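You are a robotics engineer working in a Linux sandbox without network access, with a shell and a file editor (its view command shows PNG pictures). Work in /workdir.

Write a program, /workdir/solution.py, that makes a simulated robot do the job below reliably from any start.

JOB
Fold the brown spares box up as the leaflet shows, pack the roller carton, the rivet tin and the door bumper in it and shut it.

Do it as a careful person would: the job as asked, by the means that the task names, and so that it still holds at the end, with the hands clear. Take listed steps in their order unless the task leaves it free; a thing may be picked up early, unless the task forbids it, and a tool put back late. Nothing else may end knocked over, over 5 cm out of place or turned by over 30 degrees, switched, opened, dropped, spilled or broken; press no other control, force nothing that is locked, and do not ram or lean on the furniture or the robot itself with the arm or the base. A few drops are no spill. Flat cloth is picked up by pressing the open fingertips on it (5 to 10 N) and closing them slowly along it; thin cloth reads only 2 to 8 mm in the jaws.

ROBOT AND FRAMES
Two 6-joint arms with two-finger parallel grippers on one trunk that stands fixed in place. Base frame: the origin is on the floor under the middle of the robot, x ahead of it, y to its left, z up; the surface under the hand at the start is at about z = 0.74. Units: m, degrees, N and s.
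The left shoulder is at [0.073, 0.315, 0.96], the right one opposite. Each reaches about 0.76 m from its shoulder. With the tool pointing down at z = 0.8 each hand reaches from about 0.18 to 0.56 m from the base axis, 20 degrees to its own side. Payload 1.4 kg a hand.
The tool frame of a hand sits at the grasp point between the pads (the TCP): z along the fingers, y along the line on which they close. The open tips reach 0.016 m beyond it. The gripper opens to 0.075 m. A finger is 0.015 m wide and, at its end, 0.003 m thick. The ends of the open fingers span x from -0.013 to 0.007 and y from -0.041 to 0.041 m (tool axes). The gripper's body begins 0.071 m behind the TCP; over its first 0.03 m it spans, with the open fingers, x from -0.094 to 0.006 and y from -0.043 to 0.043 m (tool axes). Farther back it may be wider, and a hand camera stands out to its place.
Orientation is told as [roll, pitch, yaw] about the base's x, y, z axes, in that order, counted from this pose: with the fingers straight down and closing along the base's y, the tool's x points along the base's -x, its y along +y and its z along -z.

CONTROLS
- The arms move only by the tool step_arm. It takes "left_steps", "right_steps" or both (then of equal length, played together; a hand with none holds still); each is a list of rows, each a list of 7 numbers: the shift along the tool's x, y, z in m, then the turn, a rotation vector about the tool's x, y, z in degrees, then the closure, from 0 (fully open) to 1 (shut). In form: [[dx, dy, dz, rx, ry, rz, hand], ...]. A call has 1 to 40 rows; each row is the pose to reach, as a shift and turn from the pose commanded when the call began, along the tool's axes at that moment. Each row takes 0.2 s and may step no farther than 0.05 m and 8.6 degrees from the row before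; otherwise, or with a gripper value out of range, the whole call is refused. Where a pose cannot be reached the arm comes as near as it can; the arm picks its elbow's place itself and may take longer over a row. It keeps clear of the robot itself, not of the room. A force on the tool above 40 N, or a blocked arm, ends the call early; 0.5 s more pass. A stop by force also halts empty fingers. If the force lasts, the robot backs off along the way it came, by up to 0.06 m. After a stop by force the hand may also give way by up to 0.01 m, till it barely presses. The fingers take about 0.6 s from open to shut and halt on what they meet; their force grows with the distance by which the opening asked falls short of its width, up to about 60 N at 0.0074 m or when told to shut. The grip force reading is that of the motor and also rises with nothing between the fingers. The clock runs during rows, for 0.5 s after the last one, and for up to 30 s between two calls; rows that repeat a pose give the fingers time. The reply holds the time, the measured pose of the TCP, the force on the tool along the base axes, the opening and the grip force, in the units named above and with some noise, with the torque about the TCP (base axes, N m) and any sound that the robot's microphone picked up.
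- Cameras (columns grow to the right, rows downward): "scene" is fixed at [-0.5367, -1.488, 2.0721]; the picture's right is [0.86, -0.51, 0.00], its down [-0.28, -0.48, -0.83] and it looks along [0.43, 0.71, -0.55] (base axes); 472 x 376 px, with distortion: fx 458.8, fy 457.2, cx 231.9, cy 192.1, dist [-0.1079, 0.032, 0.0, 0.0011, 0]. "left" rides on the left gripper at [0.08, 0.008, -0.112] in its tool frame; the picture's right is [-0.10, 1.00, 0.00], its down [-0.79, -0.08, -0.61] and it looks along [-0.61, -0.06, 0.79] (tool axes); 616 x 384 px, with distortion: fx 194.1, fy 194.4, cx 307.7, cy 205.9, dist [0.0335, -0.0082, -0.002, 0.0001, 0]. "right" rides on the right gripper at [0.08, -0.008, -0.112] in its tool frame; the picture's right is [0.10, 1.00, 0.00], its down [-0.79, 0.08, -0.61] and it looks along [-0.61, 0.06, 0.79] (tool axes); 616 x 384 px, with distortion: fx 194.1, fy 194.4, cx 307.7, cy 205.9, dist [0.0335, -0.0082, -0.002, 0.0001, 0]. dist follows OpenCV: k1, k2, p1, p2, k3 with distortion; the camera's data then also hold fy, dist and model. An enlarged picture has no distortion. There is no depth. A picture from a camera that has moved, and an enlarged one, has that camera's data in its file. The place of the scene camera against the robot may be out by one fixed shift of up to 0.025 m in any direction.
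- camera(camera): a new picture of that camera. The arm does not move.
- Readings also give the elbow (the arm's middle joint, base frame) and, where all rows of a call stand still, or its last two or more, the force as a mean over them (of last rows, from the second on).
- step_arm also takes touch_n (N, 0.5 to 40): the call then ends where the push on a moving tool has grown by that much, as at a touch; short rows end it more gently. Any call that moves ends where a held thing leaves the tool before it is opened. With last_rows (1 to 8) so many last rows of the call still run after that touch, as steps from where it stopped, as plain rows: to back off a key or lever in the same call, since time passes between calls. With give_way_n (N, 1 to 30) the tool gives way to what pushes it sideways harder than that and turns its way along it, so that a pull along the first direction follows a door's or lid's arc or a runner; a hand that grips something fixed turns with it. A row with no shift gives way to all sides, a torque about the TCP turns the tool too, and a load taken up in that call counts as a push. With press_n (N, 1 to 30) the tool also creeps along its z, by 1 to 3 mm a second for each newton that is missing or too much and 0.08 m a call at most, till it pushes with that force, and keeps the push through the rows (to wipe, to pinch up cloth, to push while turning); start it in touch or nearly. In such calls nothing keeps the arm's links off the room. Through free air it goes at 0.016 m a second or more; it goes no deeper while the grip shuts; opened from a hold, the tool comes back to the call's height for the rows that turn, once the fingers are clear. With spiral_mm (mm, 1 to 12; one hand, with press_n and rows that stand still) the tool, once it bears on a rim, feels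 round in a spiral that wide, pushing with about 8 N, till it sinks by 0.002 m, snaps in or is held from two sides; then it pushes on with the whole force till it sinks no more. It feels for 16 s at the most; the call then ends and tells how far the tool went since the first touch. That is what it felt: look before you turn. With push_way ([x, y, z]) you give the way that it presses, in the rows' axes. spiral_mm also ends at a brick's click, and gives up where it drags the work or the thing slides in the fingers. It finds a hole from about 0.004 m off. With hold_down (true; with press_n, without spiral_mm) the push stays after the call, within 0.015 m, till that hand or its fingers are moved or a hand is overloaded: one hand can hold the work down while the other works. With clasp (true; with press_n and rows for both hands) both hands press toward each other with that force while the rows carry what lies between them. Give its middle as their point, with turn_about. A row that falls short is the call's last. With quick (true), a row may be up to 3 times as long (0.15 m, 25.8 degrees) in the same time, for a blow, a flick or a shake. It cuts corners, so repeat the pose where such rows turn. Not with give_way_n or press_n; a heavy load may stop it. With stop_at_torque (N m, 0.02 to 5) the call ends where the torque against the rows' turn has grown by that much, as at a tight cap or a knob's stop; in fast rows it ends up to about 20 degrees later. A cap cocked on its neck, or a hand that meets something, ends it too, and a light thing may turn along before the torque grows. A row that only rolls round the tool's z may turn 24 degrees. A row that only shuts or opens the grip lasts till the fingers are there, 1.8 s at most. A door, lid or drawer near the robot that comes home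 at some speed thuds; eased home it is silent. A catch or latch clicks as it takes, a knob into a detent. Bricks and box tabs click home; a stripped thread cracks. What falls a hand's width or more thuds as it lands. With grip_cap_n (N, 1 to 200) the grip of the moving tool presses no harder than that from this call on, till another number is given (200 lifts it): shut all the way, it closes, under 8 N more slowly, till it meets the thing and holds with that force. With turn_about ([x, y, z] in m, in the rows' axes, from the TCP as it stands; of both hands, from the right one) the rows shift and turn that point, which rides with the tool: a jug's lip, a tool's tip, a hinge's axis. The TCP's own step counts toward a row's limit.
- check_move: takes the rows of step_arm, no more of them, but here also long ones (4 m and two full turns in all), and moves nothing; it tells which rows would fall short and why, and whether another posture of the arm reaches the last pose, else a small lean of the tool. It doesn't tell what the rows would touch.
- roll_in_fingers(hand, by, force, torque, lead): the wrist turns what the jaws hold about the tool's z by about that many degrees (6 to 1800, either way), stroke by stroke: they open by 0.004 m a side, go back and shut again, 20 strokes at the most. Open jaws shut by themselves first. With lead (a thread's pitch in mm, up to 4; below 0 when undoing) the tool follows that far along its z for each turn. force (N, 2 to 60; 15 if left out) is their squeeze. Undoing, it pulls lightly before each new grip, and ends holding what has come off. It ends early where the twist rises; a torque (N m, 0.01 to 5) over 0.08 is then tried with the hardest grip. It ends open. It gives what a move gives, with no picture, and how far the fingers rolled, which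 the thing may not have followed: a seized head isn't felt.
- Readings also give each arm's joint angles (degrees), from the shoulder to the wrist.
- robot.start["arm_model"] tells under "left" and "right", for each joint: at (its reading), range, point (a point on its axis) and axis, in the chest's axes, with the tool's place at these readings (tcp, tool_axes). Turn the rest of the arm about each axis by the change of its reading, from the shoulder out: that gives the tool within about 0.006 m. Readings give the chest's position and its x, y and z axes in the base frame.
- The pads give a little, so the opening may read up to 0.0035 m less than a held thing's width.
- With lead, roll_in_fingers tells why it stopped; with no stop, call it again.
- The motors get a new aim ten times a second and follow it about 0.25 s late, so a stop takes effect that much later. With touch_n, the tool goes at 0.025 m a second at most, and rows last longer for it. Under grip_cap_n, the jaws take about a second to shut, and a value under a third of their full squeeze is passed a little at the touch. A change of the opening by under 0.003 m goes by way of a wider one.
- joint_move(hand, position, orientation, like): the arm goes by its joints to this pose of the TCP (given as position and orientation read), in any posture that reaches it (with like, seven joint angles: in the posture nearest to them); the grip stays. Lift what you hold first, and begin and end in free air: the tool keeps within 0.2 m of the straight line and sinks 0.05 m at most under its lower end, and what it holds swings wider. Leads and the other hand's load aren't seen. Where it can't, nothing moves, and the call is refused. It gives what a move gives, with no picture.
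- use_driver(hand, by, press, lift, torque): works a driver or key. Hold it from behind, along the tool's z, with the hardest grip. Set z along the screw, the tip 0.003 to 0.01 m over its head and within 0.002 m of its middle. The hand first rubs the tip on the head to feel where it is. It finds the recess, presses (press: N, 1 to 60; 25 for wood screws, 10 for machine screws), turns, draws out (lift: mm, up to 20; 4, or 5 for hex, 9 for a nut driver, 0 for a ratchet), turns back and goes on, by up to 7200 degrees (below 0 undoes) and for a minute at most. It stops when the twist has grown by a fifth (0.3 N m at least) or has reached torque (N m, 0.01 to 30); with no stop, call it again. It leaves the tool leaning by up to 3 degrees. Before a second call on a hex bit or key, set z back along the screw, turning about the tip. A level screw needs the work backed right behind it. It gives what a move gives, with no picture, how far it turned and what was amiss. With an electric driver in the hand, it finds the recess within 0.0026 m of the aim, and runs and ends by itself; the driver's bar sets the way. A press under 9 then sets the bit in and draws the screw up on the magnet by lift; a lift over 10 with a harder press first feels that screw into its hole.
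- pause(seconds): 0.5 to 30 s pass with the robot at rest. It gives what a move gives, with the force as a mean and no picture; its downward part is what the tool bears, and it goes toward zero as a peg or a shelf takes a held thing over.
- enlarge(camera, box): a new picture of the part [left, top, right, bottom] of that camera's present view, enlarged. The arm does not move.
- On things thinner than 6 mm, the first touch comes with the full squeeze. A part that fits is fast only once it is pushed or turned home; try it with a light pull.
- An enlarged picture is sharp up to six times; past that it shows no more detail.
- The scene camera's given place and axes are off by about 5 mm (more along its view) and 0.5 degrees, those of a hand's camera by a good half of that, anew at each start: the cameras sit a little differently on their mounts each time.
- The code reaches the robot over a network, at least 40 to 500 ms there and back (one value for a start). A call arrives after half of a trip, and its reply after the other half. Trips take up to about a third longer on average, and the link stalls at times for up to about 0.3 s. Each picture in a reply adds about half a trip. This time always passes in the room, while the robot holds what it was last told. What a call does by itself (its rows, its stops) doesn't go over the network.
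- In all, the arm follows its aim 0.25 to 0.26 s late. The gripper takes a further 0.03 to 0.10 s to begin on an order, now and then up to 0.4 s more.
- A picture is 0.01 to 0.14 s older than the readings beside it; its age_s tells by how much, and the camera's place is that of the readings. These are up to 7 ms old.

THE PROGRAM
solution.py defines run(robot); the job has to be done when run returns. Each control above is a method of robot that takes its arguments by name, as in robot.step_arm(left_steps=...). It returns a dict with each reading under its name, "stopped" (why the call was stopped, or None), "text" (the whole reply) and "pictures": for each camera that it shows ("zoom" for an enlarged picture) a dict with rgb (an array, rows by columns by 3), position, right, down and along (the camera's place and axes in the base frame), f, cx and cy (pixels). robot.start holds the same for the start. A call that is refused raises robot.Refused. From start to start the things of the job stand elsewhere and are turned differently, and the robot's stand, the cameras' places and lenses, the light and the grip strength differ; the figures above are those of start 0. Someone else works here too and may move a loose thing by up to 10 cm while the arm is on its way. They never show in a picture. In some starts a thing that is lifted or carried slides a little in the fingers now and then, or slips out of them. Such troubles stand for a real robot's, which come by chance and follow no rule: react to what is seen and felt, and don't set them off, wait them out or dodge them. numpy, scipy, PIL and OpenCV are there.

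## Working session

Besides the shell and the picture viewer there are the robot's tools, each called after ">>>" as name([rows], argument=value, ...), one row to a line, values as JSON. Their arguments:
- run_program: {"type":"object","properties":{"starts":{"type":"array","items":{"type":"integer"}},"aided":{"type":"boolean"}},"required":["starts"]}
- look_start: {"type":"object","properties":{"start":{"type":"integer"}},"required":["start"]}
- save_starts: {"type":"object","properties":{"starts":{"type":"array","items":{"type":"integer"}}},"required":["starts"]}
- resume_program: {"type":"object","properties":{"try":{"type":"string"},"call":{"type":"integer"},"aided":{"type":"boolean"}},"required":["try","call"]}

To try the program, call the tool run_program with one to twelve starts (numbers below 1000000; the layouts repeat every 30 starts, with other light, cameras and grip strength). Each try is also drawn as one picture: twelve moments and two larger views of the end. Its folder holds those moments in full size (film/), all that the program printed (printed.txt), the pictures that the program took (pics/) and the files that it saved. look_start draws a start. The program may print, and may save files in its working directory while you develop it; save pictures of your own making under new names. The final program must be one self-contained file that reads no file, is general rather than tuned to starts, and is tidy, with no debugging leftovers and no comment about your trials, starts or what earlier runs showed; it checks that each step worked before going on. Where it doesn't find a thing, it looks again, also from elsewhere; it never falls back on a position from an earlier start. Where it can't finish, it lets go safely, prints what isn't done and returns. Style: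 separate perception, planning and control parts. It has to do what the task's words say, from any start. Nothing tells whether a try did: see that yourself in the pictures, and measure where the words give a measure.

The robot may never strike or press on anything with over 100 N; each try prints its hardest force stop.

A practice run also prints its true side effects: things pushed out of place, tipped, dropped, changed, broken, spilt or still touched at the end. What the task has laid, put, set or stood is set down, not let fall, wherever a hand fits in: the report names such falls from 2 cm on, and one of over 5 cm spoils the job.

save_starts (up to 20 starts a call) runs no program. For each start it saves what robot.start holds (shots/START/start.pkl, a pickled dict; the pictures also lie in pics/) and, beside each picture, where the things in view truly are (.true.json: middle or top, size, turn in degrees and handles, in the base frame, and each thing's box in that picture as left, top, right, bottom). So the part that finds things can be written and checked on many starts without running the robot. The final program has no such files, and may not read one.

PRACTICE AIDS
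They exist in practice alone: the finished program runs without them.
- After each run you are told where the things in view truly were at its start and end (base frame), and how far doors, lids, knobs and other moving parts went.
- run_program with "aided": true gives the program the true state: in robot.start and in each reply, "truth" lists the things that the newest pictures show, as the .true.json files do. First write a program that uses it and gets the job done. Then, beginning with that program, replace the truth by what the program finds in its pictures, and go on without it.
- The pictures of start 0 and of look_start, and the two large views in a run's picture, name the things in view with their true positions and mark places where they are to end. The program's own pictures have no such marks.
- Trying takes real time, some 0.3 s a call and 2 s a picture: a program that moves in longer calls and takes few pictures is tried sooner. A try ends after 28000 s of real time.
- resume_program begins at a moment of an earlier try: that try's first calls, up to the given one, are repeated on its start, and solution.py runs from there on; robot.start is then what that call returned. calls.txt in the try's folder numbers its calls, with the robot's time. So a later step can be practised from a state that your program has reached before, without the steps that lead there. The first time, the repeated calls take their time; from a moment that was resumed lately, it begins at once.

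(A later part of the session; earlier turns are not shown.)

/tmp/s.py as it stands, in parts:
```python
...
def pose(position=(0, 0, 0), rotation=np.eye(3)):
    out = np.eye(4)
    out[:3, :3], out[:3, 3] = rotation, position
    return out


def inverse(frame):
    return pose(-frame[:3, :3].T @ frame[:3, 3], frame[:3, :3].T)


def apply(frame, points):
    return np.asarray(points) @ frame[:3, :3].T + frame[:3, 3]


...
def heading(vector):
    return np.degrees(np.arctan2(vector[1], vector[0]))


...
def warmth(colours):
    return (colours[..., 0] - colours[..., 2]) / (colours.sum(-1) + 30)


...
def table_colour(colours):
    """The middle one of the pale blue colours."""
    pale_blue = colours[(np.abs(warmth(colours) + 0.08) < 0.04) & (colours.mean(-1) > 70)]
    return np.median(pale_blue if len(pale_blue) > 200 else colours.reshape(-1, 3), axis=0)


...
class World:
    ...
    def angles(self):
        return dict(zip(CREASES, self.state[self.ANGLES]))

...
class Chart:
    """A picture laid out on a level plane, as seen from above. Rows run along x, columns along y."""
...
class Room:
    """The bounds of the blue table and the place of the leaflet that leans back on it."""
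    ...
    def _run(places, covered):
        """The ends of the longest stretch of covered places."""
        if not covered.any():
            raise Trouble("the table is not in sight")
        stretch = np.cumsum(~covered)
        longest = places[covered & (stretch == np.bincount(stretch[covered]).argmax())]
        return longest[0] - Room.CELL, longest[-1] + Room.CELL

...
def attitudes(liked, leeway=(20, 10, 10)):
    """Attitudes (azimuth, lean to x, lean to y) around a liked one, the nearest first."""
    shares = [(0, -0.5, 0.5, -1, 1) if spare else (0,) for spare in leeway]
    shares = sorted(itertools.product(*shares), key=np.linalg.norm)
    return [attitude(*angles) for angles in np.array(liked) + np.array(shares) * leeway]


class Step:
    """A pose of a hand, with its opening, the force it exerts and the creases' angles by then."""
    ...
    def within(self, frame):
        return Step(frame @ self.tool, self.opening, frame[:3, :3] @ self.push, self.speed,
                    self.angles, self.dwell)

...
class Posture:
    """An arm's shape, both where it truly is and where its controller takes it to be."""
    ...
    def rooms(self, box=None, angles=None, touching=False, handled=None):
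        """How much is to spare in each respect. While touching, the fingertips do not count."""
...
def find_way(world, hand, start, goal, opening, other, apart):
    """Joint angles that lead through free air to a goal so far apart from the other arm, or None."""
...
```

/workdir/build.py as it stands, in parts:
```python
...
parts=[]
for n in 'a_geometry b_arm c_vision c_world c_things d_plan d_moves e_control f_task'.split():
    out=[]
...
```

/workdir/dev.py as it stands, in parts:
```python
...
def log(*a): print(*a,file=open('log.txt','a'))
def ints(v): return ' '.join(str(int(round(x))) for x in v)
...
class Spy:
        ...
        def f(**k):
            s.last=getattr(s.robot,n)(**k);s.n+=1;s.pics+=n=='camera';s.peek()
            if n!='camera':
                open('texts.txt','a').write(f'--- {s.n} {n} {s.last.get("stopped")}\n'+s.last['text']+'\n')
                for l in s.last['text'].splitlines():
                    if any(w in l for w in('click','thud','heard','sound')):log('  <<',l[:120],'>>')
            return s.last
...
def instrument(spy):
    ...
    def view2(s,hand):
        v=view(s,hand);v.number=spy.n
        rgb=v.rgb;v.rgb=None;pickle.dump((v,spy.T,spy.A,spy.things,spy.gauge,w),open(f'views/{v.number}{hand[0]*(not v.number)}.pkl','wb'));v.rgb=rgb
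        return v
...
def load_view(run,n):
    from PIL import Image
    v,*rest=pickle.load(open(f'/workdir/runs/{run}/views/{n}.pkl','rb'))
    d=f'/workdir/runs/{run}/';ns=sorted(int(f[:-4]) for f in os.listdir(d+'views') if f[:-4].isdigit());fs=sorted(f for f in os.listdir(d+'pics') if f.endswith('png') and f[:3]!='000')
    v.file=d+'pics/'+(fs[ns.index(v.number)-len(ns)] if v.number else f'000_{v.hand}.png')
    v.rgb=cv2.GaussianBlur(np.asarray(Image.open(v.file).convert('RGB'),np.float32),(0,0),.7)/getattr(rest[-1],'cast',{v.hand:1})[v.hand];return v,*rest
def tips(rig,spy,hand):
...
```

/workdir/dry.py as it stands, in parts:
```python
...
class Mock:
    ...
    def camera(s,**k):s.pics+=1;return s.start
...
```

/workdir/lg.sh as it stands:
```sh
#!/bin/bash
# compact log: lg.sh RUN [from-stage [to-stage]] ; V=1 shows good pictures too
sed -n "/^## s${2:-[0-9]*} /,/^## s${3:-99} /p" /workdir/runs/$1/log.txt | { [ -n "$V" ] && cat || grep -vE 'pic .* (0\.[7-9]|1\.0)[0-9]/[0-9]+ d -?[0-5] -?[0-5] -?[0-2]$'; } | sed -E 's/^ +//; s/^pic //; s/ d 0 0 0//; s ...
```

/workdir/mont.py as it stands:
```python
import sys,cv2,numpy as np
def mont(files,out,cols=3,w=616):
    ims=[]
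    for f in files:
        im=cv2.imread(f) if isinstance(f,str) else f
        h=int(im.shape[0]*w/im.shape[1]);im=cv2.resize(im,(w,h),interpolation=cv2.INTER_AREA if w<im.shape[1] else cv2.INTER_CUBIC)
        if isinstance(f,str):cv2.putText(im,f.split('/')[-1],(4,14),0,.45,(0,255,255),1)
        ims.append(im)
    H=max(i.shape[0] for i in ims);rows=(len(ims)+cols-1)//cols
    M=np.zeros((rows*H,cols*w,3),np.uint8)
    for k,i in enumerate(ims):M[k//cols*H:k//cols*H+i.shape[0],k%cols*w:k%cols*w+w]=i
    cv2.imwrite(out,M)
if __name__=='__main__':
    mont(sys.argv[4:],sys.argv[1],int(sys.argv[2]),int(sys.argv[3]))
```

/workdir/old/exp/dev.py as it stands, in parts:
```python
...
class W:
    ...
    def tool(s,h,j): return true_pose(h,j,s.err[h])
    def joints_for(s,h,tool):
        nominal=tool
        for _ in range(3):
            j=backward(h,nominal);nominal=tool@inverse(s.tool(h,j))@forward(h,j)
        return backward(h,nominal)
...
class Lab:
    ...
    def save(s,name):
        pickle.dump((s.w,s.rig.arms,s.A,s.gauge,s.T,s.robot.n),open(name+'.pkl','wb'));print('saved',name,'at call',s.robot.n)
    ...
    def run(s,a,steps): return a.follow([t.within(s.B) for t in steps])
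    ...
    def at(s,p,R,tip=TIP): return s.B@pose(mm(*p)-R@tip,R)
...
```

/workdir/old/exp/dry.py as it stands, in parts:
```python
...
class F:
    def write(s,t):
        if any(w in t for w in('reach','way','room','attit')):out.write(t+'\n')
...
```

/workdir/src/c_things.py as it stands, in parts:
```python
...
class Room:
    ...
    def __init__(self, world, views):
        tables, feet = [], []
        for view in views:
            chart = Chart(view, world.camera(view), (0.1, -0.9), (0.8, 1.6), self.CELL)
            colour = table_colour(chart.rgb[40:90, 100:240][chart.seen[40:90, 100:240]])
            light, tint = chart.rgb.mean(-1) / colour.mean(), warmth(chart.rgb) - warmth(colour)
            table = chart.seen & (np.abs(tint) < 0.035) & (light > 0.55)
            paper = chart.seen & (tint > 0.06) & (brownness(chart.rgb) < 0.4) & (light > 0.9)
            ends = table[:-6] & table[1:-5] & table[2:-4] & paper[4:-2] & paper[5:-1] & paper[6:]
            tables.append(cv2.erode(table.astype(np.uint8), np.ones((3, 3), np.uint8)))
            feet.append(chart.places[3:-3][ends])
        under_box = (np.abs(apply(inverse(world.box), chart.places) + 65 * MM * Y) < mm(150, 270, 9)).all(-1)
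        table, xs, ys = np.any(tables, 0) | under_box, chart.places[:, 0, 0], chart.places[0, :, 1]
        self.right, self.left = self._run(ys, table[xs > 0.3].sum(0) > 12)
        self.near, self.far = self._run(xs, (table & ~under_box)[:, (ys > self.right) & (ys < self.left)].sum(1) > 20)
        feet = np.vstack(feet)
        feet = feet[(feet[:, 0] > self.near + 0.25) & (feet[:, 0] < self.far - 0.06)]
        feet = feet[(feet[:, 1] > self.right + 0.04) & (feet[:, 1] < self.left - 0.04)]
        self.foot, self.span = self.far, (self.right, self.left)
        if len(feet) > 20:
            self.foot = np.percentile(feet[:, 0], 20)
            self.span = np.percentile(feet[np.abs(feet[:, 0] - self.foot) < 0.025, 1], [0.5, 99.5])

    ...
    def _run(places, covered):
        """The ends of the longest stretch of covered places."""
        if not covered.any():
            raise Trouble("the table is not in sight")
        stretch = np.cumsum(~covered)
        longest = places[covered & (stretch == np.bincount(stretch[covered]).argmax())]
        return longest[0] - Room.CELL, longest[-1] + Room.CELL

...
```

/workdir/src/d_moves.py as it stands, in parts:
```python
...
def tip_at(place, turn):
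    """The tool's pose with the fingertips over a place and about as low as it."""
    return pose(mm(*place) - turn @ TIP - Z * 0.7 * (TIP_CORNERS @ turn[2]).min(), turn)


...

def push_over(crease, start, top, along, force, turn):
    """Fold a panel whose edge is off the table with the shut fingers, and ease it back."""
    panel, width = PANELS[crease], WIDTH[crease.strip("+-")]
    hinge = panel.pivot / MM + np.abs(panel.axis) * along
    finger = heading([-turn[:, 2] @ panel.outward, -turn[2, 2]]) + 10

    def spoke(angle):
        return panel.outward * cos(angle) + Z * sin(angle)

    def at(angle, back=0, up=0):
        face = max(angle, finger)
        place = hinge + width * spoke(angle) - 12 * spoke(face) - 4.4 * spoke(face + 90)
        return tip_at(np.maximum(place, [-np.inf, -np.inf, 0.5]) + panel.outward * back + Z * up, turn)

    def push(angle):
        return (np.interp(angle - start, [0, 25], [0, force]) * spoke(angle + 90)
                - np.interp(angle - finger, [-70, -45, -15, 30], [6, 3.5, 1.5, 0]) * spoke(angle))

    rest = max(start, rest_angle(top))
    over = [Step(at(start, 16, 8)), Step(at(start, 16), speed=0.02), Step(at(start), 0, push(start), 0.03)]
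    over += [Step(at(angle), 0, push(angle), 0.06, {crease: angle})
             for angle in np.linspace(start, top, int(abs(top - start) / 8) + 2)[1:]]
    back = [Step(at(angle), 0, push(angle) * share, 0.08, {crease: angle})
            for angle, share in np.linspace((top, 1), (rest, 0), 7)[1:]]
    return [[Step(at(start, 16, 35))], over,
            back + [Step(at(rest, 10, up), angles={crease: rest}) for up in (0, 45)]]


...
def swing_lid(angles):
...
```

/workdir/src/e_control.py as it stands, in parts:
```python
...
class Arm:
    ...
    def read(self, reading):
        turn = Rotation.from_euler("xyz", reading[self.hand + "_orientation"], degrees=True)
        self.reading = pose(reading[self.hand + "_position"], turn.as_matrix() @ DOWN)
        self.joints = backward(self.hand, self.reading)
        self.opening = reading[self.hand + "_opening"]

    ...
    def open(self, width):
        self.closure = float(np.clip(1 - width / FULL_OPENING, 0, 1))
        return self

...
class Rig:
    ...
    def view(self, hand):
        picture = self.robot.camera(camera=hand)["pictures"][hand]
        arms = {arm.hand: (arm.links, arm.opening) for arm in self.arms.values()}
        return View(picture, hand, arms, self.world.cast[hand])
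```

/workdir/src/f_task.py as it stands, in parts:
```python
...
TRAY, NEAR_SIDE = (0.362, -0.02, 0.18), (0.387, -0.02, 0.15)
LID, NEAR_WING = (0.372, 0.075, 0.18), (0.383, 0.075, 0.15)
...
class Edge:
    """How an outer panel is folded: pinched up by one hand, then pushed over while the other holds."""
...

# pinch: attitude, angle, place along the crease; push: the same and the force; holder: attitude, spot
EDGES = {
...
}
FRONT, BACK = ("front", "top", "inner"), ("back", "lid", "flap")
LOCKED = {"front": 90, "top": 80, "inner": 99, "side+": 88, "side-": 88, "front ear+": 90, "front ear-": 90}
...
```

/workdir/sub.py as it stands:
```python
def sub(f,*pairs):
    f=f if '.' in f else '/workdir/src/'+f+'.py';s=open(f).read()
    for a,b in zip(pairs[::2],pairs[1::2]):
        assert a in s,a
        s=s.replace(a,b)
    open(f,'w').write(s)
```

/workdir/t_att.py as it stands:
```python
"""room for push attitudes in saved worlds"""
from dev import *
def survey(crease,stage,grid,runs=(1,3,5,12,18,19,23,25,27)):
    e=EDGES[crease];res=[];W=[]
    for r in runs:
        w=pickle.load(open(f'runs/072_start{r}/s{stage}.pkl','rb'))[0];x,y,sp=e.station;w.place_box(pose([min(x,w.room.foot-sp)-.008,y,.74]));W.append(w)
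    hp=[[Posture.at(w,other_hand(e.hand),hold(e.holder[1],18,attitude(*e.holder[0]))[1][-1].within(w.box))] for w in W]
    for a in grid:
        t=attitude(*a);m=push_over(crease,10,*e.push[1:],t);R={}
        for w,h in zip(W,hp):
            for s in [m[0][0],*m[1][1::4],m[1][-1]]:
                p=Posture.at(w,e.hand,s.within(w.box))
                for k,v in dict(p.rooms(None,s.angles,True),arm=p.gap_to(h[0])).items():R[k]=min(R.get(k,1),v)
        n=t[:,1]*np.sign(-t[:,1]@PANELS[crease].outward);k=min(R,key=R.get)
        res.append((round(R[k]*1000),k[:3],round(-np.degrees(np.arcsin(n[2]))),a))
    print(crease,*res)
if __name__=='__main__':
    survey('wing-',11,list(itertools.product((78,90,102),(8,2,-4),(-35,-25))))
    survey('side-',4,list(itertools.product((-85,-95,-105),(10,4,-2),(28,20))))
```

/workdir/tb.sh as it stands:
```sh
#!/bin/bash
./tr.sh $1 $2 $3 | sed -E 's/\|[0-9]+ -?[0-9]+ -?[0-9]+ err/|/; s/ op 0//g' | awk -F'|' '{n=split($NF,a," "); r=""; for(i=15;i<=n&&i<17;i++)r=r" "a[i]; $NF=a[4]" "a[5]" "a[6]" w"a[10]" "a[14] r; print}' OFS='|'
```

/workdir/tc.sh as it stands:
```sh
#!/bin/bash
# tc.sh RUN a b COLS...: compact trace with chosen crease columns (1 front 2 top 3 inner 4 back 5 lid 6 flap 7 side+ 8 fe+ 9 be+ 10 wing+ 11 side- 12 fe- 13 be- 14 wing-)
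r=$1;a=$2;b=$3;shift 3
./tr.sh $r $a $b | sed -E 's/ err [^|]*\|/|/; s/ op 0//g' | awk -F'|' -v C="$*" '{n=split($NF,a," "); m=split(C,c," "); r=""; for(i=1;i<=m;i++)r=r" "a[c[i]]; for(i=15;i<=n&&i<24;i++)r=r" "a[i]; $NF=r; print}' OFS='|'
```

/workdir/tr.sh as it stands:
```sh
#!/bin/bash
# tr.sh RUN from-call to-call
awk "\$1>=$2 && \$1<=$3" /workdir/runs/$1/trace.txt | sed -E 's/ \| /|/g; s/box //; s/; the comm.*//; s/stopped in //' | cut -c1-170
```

```bash
cd /workdir && python - <<'E'
from sub import sub
sub('d_moves','''def push_over(crease, start, top, along, force, turn):
    """Fold a panel whose edge is off the table with the shut fingers, and ease it back."""''','''def push_over(crease, start, top, along, force, opening, turn):
    """Fold a panel whose edge is off the table, and ease it back. An open hand uses its outer finger."""''',
'''    finger = heading([-turn[:, 2] @ panel.outward, -turn[2, 2]]) + 10
''','''    taper, thickness = (0, 1.4) if opening else (10, 4.4)
    finger = heading([-turn[:, 2] @ panel.outward, -turn[2, 2]]) + taper
    to_middle = pose(-turn[:, 1] * np.sign(turn[:, 1] @ panel.outward) * opening / 2)
''','''- 4.4 * spoke(face + 90)
        return tip_at(np''','''- thickness * spoke(face + 90)
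        return to_middle @ tip_at(np''','''    over = [Step(at(start, 16, 8)), Step(at(start, 16), speed=0.02), Step(at(start), 0, push(start), 0.03)]
    over += [Step(at(angle), 0, push(angle)''','''    over = [Step(at(start, 16, 8), opening), Step(at(start, 16), opening, speed=0.02),
            Step(at(start), opening, push(start), 0.03)]
    over += [Step(at(angle), opening, push(angle)''','''Step(at(angle), 0, push(angle) * share''','''Step(at(angle), opening, push(angle) * share''',
'''[[Step(at(start, 16, 35))], over,
            back + [Step(at(rest, 10, up), angles''','''[[Step(at(start, 16, 35), opening)], over,
            back + [Step(at(rest, 10, up), opening, angles''')
s=open('src/f_task.py').read()
a=s.index('# pinch: attitude, angle');b=s.index('FRONT, BACK =')
s=s[:a]+'''# pinch: attitude, angle, place along the crease; push: the same, force, opening; holder: attitude, spot
EDGES = {
    "inner": Edge("left", TRAY, pinch=((0, -3, 0), 44, 0)),
    "side+": Edge("right", TRAY, pinch=((90, 0, -6), 29, -30), push=((75, -8, -25), 140, 5, 4, 0),
                  holder=((-90, -18, 8), (-55, 35)), enough=73),
    "side-": Edge("left", NEAR_SIDE, pinch=((-90, 0, 10), 30, 30), push=((-90, -3, 25), 140, 15, 4, 60 * MM),
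                  holder=((10, -3, -18), (30, -55)), enough=73),
    "wing+": Edge("right", LID, pinch=((90, 0, -5), 32, -16), push=((72, -6, -30), 154, -10, 3.6, 0),
                  holder=((-115, -15, 5), (-50, -165)), enough=84),
    "wing-": Edge("right", NEAR_WING, pinch=((90, 0, -10), 32, -16), push=((90, -3, -30), 154, -25, 3.6, 60 * MM),
                  holder=((0, -5, 12), (20, -145)), enough=84),
    "flap": Edge("right", LID, pinch=((0, -3, 0), 34, 0), push=((0, -5, -42), 118, 0, 4.2, 0),
                 holder=((0, -15, 15), (0, -170)), enough=58),
}
'''+s[b:]
open('src/f_task.py','w').write(s)
s=open('t_att.py').read()
s=s.replace('(78,90,102),(8,2,-4),(-35,-25)','(80,90),(0,-4,-8),(-35,-25)').replace('(-85,-95,-105),(10,4,-2),(28,20)','(-80,-90),(0,-4,-8),(30,20)')
open('t_att.py','w').write(s)
E
python t_att.py
```

```text
wing- (22, 'arm', 6, (80, 0, -35)) (5, 'arm', 4, (80, 0, -25)) (24, 'arm', 2, (80, -4, -35)) (7, 'arm', 0, (80, -4, -25)) (25, 'pla', -2, (80, -8, -35)) (9, 'arm', -4, (80, -8, -25)) (14, 'arm', 0, (90, 0, -35)) (-5, 'arm', 0, (90, 0, -25)) (17, 'arm', -4, (90, -4, -35)) (-1, 'arm', -4, (90, -4, -25)) (13, 'pla', -8, (90, -8, -35)) (4, 'arm', -8, (90, -8, -25))
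side- (15, 'arm', 5, (-80, 0, 30)) (-1, 'arm', 3, (-80, 0, 20)) (17, 'pla', 1, (-80, -4, 30)) (2, 'arm', -1, (-80, -4, 20)) (13, 'pla', -3, (-80, -8, 30)) (7, 'arm', -4, (-80, -8, 20)) (11, 'arm', 0, (-90, 0, 30)) (-6, 'arm', 0, (-90, 0, 20)) (11, 'pla', -4, (-90, -4, 30)) (0, 'arm', -4, (-90, -4, 20)) (4, 'pla', -8, (-90, -8, 30)) (4, 'pla', -8, (-90, -8, 20))
```

```bash
cd /workdir && python - <<'E'
from sub import sub
sub('f_task','push=((-90, -3, 25)','push=((-87, -6, 30)','push=((90, -3, -30)','push=((88, -6, -34)',
'liked, top, along, force = edge.push','liked, top, along, force, opening = edge.push\n        turns = attitudes(liked, (0, 0, 8) if opening else (10, 10, 10))',
'top, along, force)\n','top, along, force, opening)\n','attitudes(liked, (10, 10, 10))))','turns))')
E
sed -i "s/s\/fit True \/\/;/s\/fit True \/\/; s\/(front|back) ear.=8[0-9].(8[7-9]|90) ?\/\/g; s\/(roller|rivet|door) \/\/; s\/ ov 0.9. sh 0.9.\/\/;/" lg.sh
grep -h '^room' runs/072_start{1,3,5,6,12,18,19,23,25,27}/log.txt; ./lg.sh 072_start1 1 2 | cut -c1-1500; echo; ./lg.sh 072_start12 14 | cut -c1-2500
```

```text
room 145 785 635 -530 510 -275 180
room 120 735 580 -465 490 -290 170
room 275 785 635 -560 385 -268 203
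room 130 730 585 -510 445 -268 205
room 175 695 545 -630 330 -397 70
room 275 780 645 -385 560 -132 335
room 175 675 545 -615 340 -335 152
room 180 685 530 -655 290 -384 99
room 280 795 635 -655 290 -425 29
room 185 685 540 -565 385 -306 161
## s1 call 41;# moving bumper aside 41 t83;bumper 465 -348 ov 0.83 sh 0.89 err 3 -2 -1;bumper 360 0 ov 0.86 sh 0.87 err 0 0 -2;# moving bumper aside 49 t118;bumper 361 0 ov 0.84 sh 0.85 err 1 0 -2;!! moving bumper aside: door bumper is not where it was;box 411 -2 -19 err 0 0 -0.0 ;carton 350 299 ov 0.94 sh 0.67 err 1 0 -1;tin 454 371 err 0 -4 0;bumper 373 472 ov 0.70 sh 0.93 err -8 18 47
s2 call 70;

## s14 call 356;# packing carton 356 t1018;carton 374 292 err 3 -1 -0;carton 336 94 ov 0.86 sh 0.86 err 7 -1 1
s15 call 363;# packing tin 363 t1056;tin 487 273 err 0 0 0;!! packing tin: a move was cut short (stopped in row 10 (left hand): held thing left tool; commanded pose is now measured one);box 358 77 1 err 1 -1 -0.2 top=88/81 inner=86/98 ;tin 473 232 ov 0.89 sh 0.89 err 1 -3 0;bumper 267 259 err 1 -3 2;# packing tin 378 t1095;381 l 0.00/0;tin 534 176 err 3 -1 0;383 l 0.00/0;tin 530 173 ov 0.89 sh 0.90 err -1 -4 0;387 l 0.57/98 d -1 0 0;tin 404 96 err 1 -2 0
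s16 call 387;# packing bumper 387 t1137;389 l 0.03/35;bumper 270 258 ov 0.79 sh 0.79 err 4 -4 -0;393 l 0.59/69 d -1 0 0;bumper 360 43 ov 0.88 sh 0.88 err 0 -1 1
s17 call 393;# shutting lid 393 t1164;398 l 0.35/173;!! shutting lid: box is not as it was;408 r 0.31/108;407 l 0.27/142;404 r 0.35/119;403 l 0.28/116;fit False box 358 80 1 err 1 -4 -0.2 top=88/81 inner=86/98 back=43/17 lid=14/8 flap=58/65 ;!! STOPPED at 17 shut box box cannot be made out;
```

```bash
cd /workdir && ./tc.sh 072_start12 363 393 4 5 6; ./tc.sh 072_start1 49 57 1; cat > t_pic.py <<'E'
"""t_pic.py cols run:n ... -> pics/m.png"""
from dev import *
import subprocess
subprocess.run(['python','mont.py','pics/m.png',sys.argv[1],'616']+[load_view(*a.split(':'))[0].file for a in sys.argv[2:]])
E
ls runs/072_start1/views | sort -n | awk '$1+0>49 && $1+0<66' | tr '\n' ' '; python t_pic.py 2 072_start1:56 072_start12:383
```

```text
364 l 129 196 57 op 75 ln -0|358 76 1| 44 13 59
366 l 128 196 2 op 45 ln -2|358 76 1| 44 13 59
367 l 104 143 67 op 21 ln -1|358 76 1| 44 13 59 row 10 (left hand): the held thing left the
368 358 76 1| 44 13 59
369 358 76 1| 44 13 59
370 l 90 134 139 op 15 ln -1|358 76 1| 44 13 59
371 l -53 259 244 op 75 ln -0|358 76 1| 44 13 59
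372 r -54 -399 242 op 75 ln 0|358 76 1| 44 13 59
375 l -29 103 232 op 75 ln -0|358 76 1| 44 13 59
376 r -27 -240 233 op 75 ln 0|358 77 1| 44 13 59
379 r -34 -376 226 op 75 ln -1|358 76 1| 44 13 59
380 l 121 152 62 op 75 ln -11|358 77 1| 44 13 59
382 l 180 95 62 op 75 ln -11|358 77 1| 44 13 59
384 l 171 94 0 op 45 ln -12|358 77 1| 44 13 59
385 l 42 18 4 op 45 ln -0|358 76 1| 44 13 59
386 l 45 17 84 op 56 ln 0|358 76 1| 44 13 59
388 l -87 180 61 op 75 ln 0|358 76 1| 44 13 59
390 l -87 177 3 op 26 ln 0|358 76 1| 44 13 59
391 l -4 -36 7 op 26 ln 0|358 76 1| 44 13 59
392 l -2 -36 84 op 36 ln 0|358 77 1| 44 13 59
50 r 22 -308 223 op 75 ln 2|411 -2 -19| 0
51 l -53 -16 60 op 75 ln 0|411 -2 -19| 0
53 l -52 -16 4 op 26 ln -0|411 -2 -19| 0
54 l -181 418 16 op 26 ln -0|411 -2 -19| 0
55 l -182 419 1 op 26 ln -0|411 -2 -19| 0
56 l -183 420 82 op 36 ln -0|411 -2 -19| 0
52.pkl 57.pkl 61.pkl 62.pkl 65.pkl Traceback (most recent call last):
  File "/workdir/t_pic.py", line 4, in <module>
    subprocess.run(['python','mont.py','pics/m.png',sys.argv[1],'616']+[load_view(*a.split(':'))[0].file for a in sys.argv[2:]])
                                                                        ~~~~~~~~~^^^^^^^^^^^^^^^
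  File "/workdir/dev.py", line 106, in load_view
    v,*rest=pickle.load(open(f'/workdir/runs/{run}/views/{n}.pkl','rb'))
                        ~~~~^^^^^^^^^^^^^^^^^^^^^^^^^^^^^^^^^^^^^^^^^^^
FileNotFoundError: [Errno 2] No such file or directory: '/workdir/runs/072_start1/views/56.pkl'
```

View /workdir/pics/m.png

```text
The path /workdir/pics/m.png does not exist. Please provide a valid path.
```

```bash
cd /workdir && ./tc.sh 072_start12 393 400 4 5 6; python t_pic.py 2 072_start1:57 072_start12:393 072_start12:398 072_start1:62
```

```text
394 l -3 -37 85 ln 0|358 77 1| 44 13 59
395 l 3 125 82 ln 45|358 76 1| 44 13 59
396 r -34 -376 226 ln -1|358 76 1| 44 13 59
397 r 0 -166 88 ln -56|358 80 1| 15 8 85
399 r -4 -205 152 op 15 ln -55|358 80 1| 15 8 66
400 l -4 151 154 op 15 ln 45|358 80 1| 17 8 66
```

View /workdir/pics/m.png

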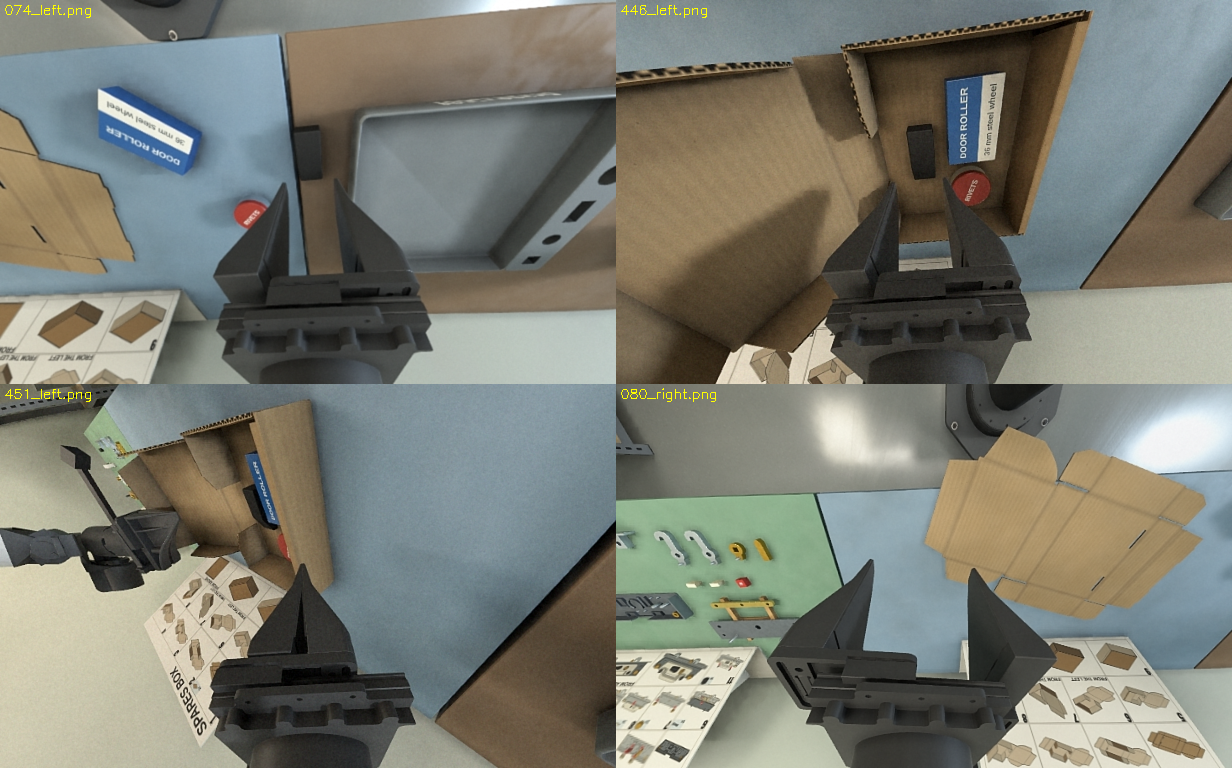

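```bash
cd /workdir && cat > /tmp/t.py <<'E'
import sys; sys.path.insert(0,'/workdir')
from dev import *
for run in ('072_start12','072_start5','072_start25'):
    w,arms,*_=pickle.load(open(f'runs/{run}/s17.pkl','rb'));print({k:round(w.angles[k]) for k in BACK})
    ready,sw=swing_lid(w.angles)
    L=Posture.at(w,'left',ready['left'][0].within(w.box));g=w.joints_for('right',w.box@ready['right'][0].tool)
    q=arms['right'].aim_joints;way=find_way(w,'right',q,g,.075,L,-.004)
    for j in way:
        for s in np.linspace(0,1,6)[1:]:
            x=q+(j-q)*s;print(ints(apply(inverse(w.box)@w.tool('right',x),TIP)*1000),'gap',ints([Posture(w,'right',x,o).rooms()['box']*1000 for o in(.075,0)]),end=' | ')
        q=j;print()
E
python /tmp/t.py; cat t_room.py
```

```text
{'back': 43, 'lid': 14, 'flap': 58}
-13 -328 203 gap 109 139 | 0 -281 190 gap 66 92 | 7 -237 187 gap 31 50 | 8 -197 191 gap 16 16 | 0 -163 201 gap -2 1 | 
4 -163 176 gap 0 -3 | 6 -162 151 gap 3 -6 | 6 -162 127 gap -9 -7 | 4 -163 104 gap -11 1 | 0 -163 81 gap -10 13 | 
{'back': 45, 'lid': 11, 'flap': 60}
-22 -326 177 gap 94 117 | 0 -279 139 gap 44 79 | 12 -234 110 gap 9 43 | 12 -195 91 gap -8 19 | 0 -164 80 gap -14 8 | 
{'back': 42, 'lid': 16, 'flap': 58}
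-17 -321 179 gap 93 123 | 3 -275 142 gap 45 80 | 13 -232 113 gap 12 46 | 12 -195 93 gap -7 24 | 0 -164 80 gap -10 14 | 
from dev import *
import json,time
for n in range(30):
    s=pickle.load(open(f'/workdir/shots/{n}/start.pkl','rb'));T={}
    for c in ['scene','right','left']:
        for t in json.load(open(f'shots/{n}/pics/000_{c}.true.json'))['things']: T[t['name']]=t
    class R:start=s
    w=World();rig=Rig(R,w);V={}
    for h in HANDS:
        v=V[h]=rig.view(h,s);w.mount[h],q=find_mount(v,inverse(rig.arms[h].reading)@v.told)
    F=sorted([(*find_blank(V[h],w.camera(V[h])),h) for h in HANDS],key=lambda f:-f[0]);w.place_box(F[0][1]);ok=[]
    for q,B,h in F:
        if q>.4 and w.observe(V[h],inverse(w.camera(V[h]))@B)>.4:ok.append(V[h])
    B,_=true_state(list(T.values()));G=B@inverse(w.box);d=(B-w.box)[:2,3]
    r=w.room=Room(w,ok);o=''
    t0=time.time();C=[w.canvas(v) for v in ok]
    for th in things_to_pack():
        S=sorted([x for c in C for x in sightings(w,c,th)],key=lambda x:-x.merit);t=T[th.name]
        o+=' |'+';'.join(f"{np.linalg.norm((G@x.frame)[:2,3]-t['centre'][:2])*1000:.0f},{0 if th.is_round else wrap(heading((G@x.frame)[:,0])-t['yaw'],180):.0f},{x.overlap*100:.0f}{'*'*(x.size is not th.rests[0])}" for x in S)
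    print(n,len(ok),(np.array([r.near+d[0],r.far+d[0],r.foot+d[0],r.right+d[1],r.left-r.right,r.span[0]-r.right,r.span[1]-r.span[0]])*1000).astype(int),o)
print(time.time()-t0)
```

```bash
cd /workdir && python - <<'E'
from sub import sub
sub('e_control','start, width, _ = state.pop(hand)','start = state.pop(hand)[0]','max(width, opening),','opening,')
sub('d_plan','''        needed = [spare + np.abs(joints - end).max() * 0.3 * MM for end, spare in ends]
''','''        aways = [(np.abs(joints - end).max() * MM, spare) for end, spare in ends]
        needed = [np.maximum(spare + 0.3 * away, np.minimum(spare + 1.2 * away, 4 * MM)) for away, spare in aways]
''')
sub('d_moves','(y - 25 * sin(slope), z + 3 - 25 * min(cos(slope), 0), -55','(y - 36 * sin(slope), z + 3 - 25 * min(cos(slope), 0), -55')
E
cat > t_room.py <<'E'
from dev import *
from PIL import Image
def room_views(run):
    w=pickle.load(open(f'runs/{run}/s1.pkl','rb'))[0]
    ns=sorted(int(f[:-4]) for f in os.listdir(f'runs/{run}/views') if f[:-4].isdigit());V=[]
    for n in ns[1:9]:
        v,*_,w0=load_view(run,n)
        if not w0.mount and (n>1 or len(V)):v.rgb=v.rgb/w.cast[v.hand];V.append(v)
    return w,V[-6:]
if __name__=='__main__':
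    out=[]
    for run in sys.argv[1:]:
        w,V=room_views(run);r=Room(w,V);print(run,ints(np.array([r.near,r.far,r.foot,r.right,r.left,*r.span])*1000),w.cast['left'].round(3).tolist());row=[]
        for v in V:
            c=Chart(v,w.camera(v),(0.1,-0.9),(0.8,1.6),.005);col=table_colour(c.rgb[40:90,100:240][c.seen[40:90,100:240]])
            m=c.seen&(np.abs(warmth(c.rgb)-warmth(col))<.035)&(c.rgb.mean(-1)>.55*col.mean());im=c.rgb*c.seen[...,None];im[m]*=[.6,1.2,1.3];row.append(im.clip(0,255).transpose(1,0,2))
        out.append(np.hstack(row))
    Image.fromarray(np.vstack(out[:3]).astype(np.uint8)).save('pics/m.png')
E
python t_room.py 072_start{1,3,6}
```

```text
072_start1 145 790 640 -535 510 -281 176 [1.003000020980835, 1.003000020980835, 0.9909999966621399]
072_start3 120 735 580 -470 490 -290 170 [1.0169999599456787, 1.0130000114440918, 0.9549999833106995]
072_start6 130 725 580 -510 440 -265 205 [0.9620000123977661, 0.9890000224113464, 1.0779999494552612]
```

View /workdir/pics/m.png

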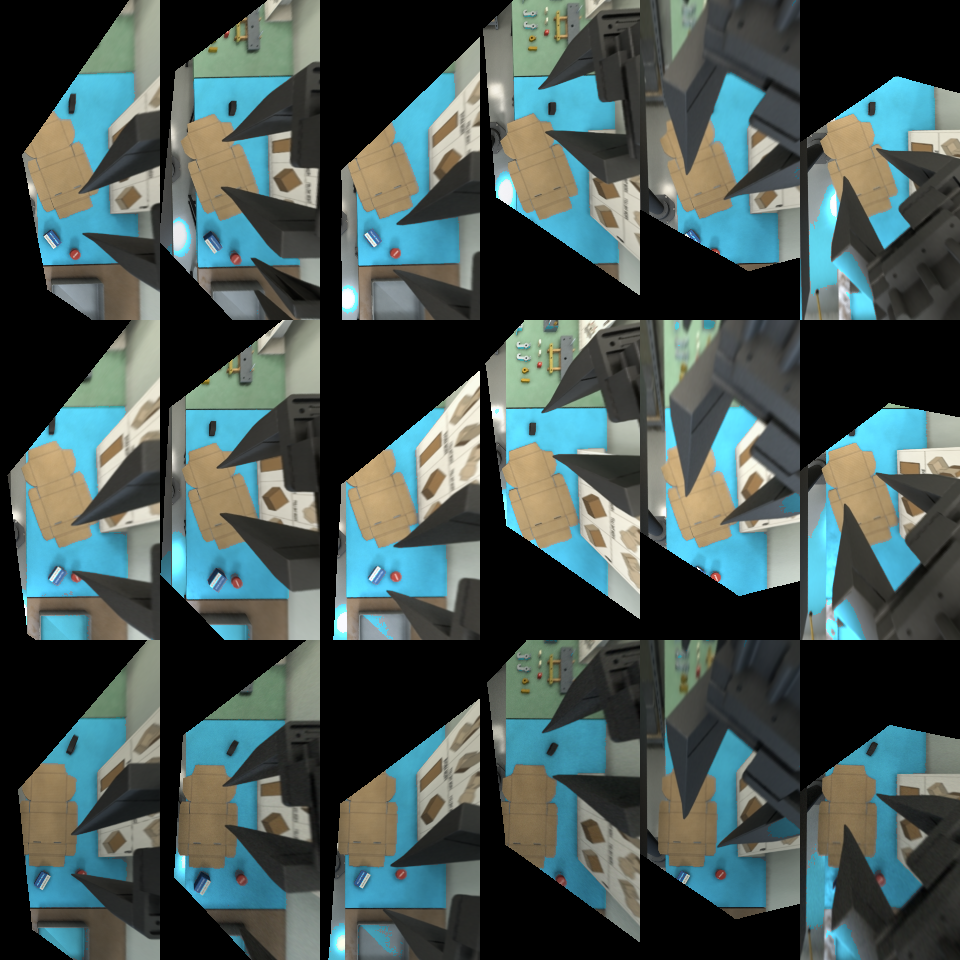

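```bash
cd /workdir && python - <<'E'
from sub import sub
sub('c_things','''        tables, feet = [], []
''','''        votes, feet = 0, []
''','''            tables.append(cv2.erode(table.astype(np.uint8), np.ones((3, 3), np.uint8)))
''','''            votes += np.where(table, 1, -1) * (chart.seen & ((light > 0.55) | (tint > 0.12)))
''','''        table, xs, ys = np.any(tables, 0) | under_box, chart.places[:, 0, 0], chart.places[0, :, 1]
        self.right, self.left = self._run(ys, table[xs > 0.3].sum(0) > 12)
        self.near, self.far = self._run(xs, (table & ~under_box)[:, (ys > self.right) & (ys < self.left)].sum(1) > 20)
''','''        votes, xs, ys = np.sign(votes) * ~under_box, chart.places[:, 0, 0], chart.places[0, :, 1]
        self.right, self.left = self._run(ys, (votes + under_box)[(xs > 0.28) & (xs < 0.52)].sum(0) > 3)
        votes = votes[:, (ys > self.right) & (ys < self.left)]
        self.near, self.far = self._run(xs, ((votes > 0).sum(1) > 20) & ((votes.sum(1) > 0) | (xs > 0.3)))
''','''return longest[0] - Room.CELL, longest[-1] + Room.CELL''','''return longest[0], longest[-1]''')
s=open('t_room.py').read()
s=s.replace("for n in ns[1:9]:","for n in ns[:8]:").replace("if not w0.mount and (n>1 or len(V)):v.rgb","if not w0.mount:v.rgb").replace(",w.cast['left'].round(3).tolist())",",end='; ')")
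open('t_room.py','w').write(s)
E
python t_room.py 072_start{1,3,5,6,12,18,19,23,25,27}; echo;  ./lg.sh 072_start3 4 5 | cut -c1-400; ./tc.sh 072_start3 112 122 11;  ./lg.sh 072_start5 10 11 | cut -c1-400;  ./lg.sh 072_start19 1 2 | cut -c1-700
```

```text
072_start1 280 790 640 -515 420 -281 176; 072_start3 230 730 580 -455 365 -290 170; 072_start5 275 775 635 -560 380 -270 203; 072_start6 230 725 580 -505 435 -265 205; 072_start12 190 695 550 -615 320 -407 75; 072_start18 320 350 350 -215 350 -215 350; 072_start19 175 670 540 -605 335 -326 146; 072_start23 185 675 530 -655 285 -385 96; 072_start25 285 780 640 -655 285 -430 43; 072_start27 185 680 535 -560 380 -300 156; 
## s4 call 105;# folding side- 105 t231;# lifting edge of side- 105 t231;# sliding box 105 t231;box 389 -20 -1 err 1 0 0.0 ;!! lifting edge of side-: a move was cut short (stopped in row 19 (left hand): force on tool passed its limit at 40 N (the readings are from after stop); commanded pose is now measured one);box 388 -20 -1 err 0 0 -0.0 side-=1/1;carton 380 375 ov 0.80 sh 0.80 err 5 1 -1;tin 46
s5 call 152;
112 l 2 1 5 ln 14|r 4 -197 3 ln -10|389 -20 -1| 0
113 l 3 1 6 ln 14|r 4 -197 3 ln -10|389 -20 -1| 0
114 l 5 2 72 ln 14|r 7 -197 72 ln -10|389 -20 -1| 0
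117 r -52 -279 221 op 75 ln -3|389 -20 -1| 0
118 l -118 31 32 op 74 ln 10|389 -20 -1| 0
120 l -112 30 6 op 60 ln 9|388 -20 -1| 1 row 19 (left hand): the force on the tool
121 388 -20 -1| 1
122 388 -20 -1| 1
## s10 call 216;# folding wing+ 216 t511;# lifting edge of wing+ 216 t511;# sliding box 216 t511;box 372 59 1 err 1 0 -0.1 ;# sliding box 226 t539;box 373 74 1 err 1 0 0.2 ;box 372 74 1 err 0 0 -0.0 ;# lifting edge of wing+ 243 t567;!! lifting edge of wing+: a move was cut short (stopped in row 10 (right hand): arm was blocked (hand on something outside); commanded pose is now measured one);box 37
s11 call 280;
## s1 call 41;# moving carton aside 41 t60;carton 335 252 err -16 -30 4;!! moving carton aside: grip missed;box 350 -69 9 err 0 0 -0.0 ;carton 356 284 err 0 -1 0;tin 233 194 err 1 -1 0;bumper 358 -474 err -2 2 0;# moving bumper aside 54 t94;bumper 361 -476 err 1 0 0;bumper 357 -2 err 1 0 1;# moving bumper aside 62 t126;bumper 358 -3 err 2 -1 1;69 l 0.00/0 d 1 0 0;bumper 471 266 err 3 0 3
s2 call 69;
```

```bash
cd /workdir && python - <<'E'
from sub import sub
sub('c_things','(votes + under_box)[(xs > 0.28) & (xs < 0.52)].sum(0) > 3','(votes + under_box > 0)[xs > 0.3].sum(0) > 12')
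s=open('dev.py').read()
s=s.replace("v=view(s,hand);v.number=spy.n","v=view(s,hand);v.number=spy.n;v.flipped=spy.flipped")
s=s.replace("np.asarray(Image.open(v.file).convert('RGB'),np.float32)","np.asarray(Image.open(v.file).convert('RGB'),np.float32)[:,::-1 if getattr(v,'flipped',run.endswith('t18')) else 1]")
open('dev.py','w').write(s)
E
python t_room.py 072_start{1,3,5,18,23}; echo; cat > /tmp/t.py <<'E'
import re,glob,numpy as np,collections
R=collections.defaultdict(list)
for d in sorted(glob.glob('runs/072_*')):
    T=re.split(r'^--- ',open(d+'/texts.txt').read(),flags=re.M)[1:]
    marks=[(int(m[2]),m[1]) for m in re.finditer(r'^# (.*) (\d+) t',open(d+'/log.txt').read(),re.M)];P={}
    for t in T:
        n=int(t.split()[0]);w=[b for a,b in marks if a<n]
        f=max(np.linalg.norm(eval(x)) for x in re.findall(r'wrist_force: (.*)',t))
        if w:P[w[-1]]=max(P.get(w[-1],0),f)
    for k,v in P.items():R[k].append(round(v))
for k,v in R.items():print(k,v)
E
python /tmp/t.py; ./tc.sh 072_start5 236 248 10; ./lg.sh 072_start5 17 | cut -c1-1200; ./tb.sh 072_start5 395 440 | grep '|r'
```

```text
072_start1 285 790 640 -530 425 -281 176; 072_start3 230 730 580 -460 485 -290 170; 072_start5 275 775 635 -565 380 -270 203; 072_start18 275 775 645 -380 560 -130 340; 072_start23 185 675 530 -655 285 -385 96; 
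moving the door bumper aside [9, 9, 9, 7, 12, 9, 7, 13, 9]
sliding the box [23, 24, 22, 22, 22, 23, 24, 22, 23, 22]
lifting the edge of the side+ [22, 22, 22, 22, 22, 22, 23, 22, 21, 20]
folding the back ear- [16, 16, 16, 16, 14, 17, 15, 16, 15]
folding the front ear+ [15, 17, 14, 16, 16, 16, 17, 16, 15]
folding the front ear- [15, 15, 15, 16, 17, 18, 14, 14, 15]
locking the front wall [18, 19, 19, 20, 21, 22, 20, 19, 19]
lifting the edge of the wing+ [18, 21, 21, 20]
lifting the edge of the wing- [21, 25, 22, 21]
folding the wing- [22, 24, 21, 21, 21, 21, 21]
moving the roller carton aside [5, 12, 16, 6, 8]
raising the back wall [18, 18, 17]
packing the roller carton [8, 9, 12]
packing the rivet tin [9, 6, 9]
packing the door bumper [4, 7, 8]
shutting the lid [7, 9, 8]
moving the rivet tin aside [8]
folding the side- [21, 21]
lifting the edge of the flap [24, 22]
lifting the edge of the side- [21]
236 l -40 225 221 op 75 ln -0|373 74 1| 0
237 r 109 -217 31 op 68 ln -5|373 74 1| 0
239 r 105 -217 2 op 58 ln -5|374 74 1| 0
240 r 101 -216 11 op 39 ln -6|372 74 1| 10
241 r 109 -219 54 op 68 ln -5|372 74 1| 10
244 r 106 -217 31 op 68 ln -5|372 74 1| 10
246 r 105 -216 2 op 57 ln -5|373 74 1| 10
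247 r 117 -215 20 op 35 ln -5|371 73 1| 15 row 10 (right hand): the arm was blocked (hand
248 371 73 1| 15
## s17 call 400;# shutting lid 400 t998;409 l 0.57/53 d 0 -2 0;box 381 77 1 err 0 0 -0.5 lid=60/60 flap=65/61 ;box 381 78 1 err 1 1 0.2 lid=85/80 flap=57/95 ;!! shutting lid: flap is not behind front wall;422 r 0.70/142 d 6 4 -1;421 l 0.50/105 d 0 -3 0;418 r 0.68/68 d 0 2 0;417 l 0.37/113 d 0 1 0;box 381 79 1 err 0 -3 -0.8 back=93/86 lid=75/80 flap=113/93 ;# shutting lid 422 t1057;427 l 0.73/41 d -1 -6 1;428 r 0.62/55 d 3 2 0;box 382 74 1 err 1 -11 -0.6 lid=88/94 flap=17/86 ;!! shutting lid: lid does not stand ajar;436 l 0.58/156 d 1 -1 0;box 383 71 2 err -1 -3 -0.7 back=94/88 lid=93/94 flap=78/86 ;
407 l 0 120 97 ln 48|r 1 -62 57 op 54 ln -44| 2 0 -0.2|90 60 61 w91 87
408 l 1 116 139 ln 45|r 1 -62 57 op 54 ln -44| 1 0 -0.3|90 60 61 w91 87
410 l 0 81 67 ln 46|r -1 -56 53 op 48 ln -30| 1 -1 -0.7|88 80 95 w91 88
411 l 0 98 115 ln 42|r -1 -56 53 op 48 ln -30| 1 -1 -0.7|88 80 95 w91 88
429 l 1 124 99 ln 48|r 3 -42 78 op 54 ln -48| -1 5 -0.6|88 94 86 w90 88
430 l 1 120 141 ln 45|r 3 -42 79 op 54 ln -48| -1 5 -0.7|88 94 86 w90 88
```

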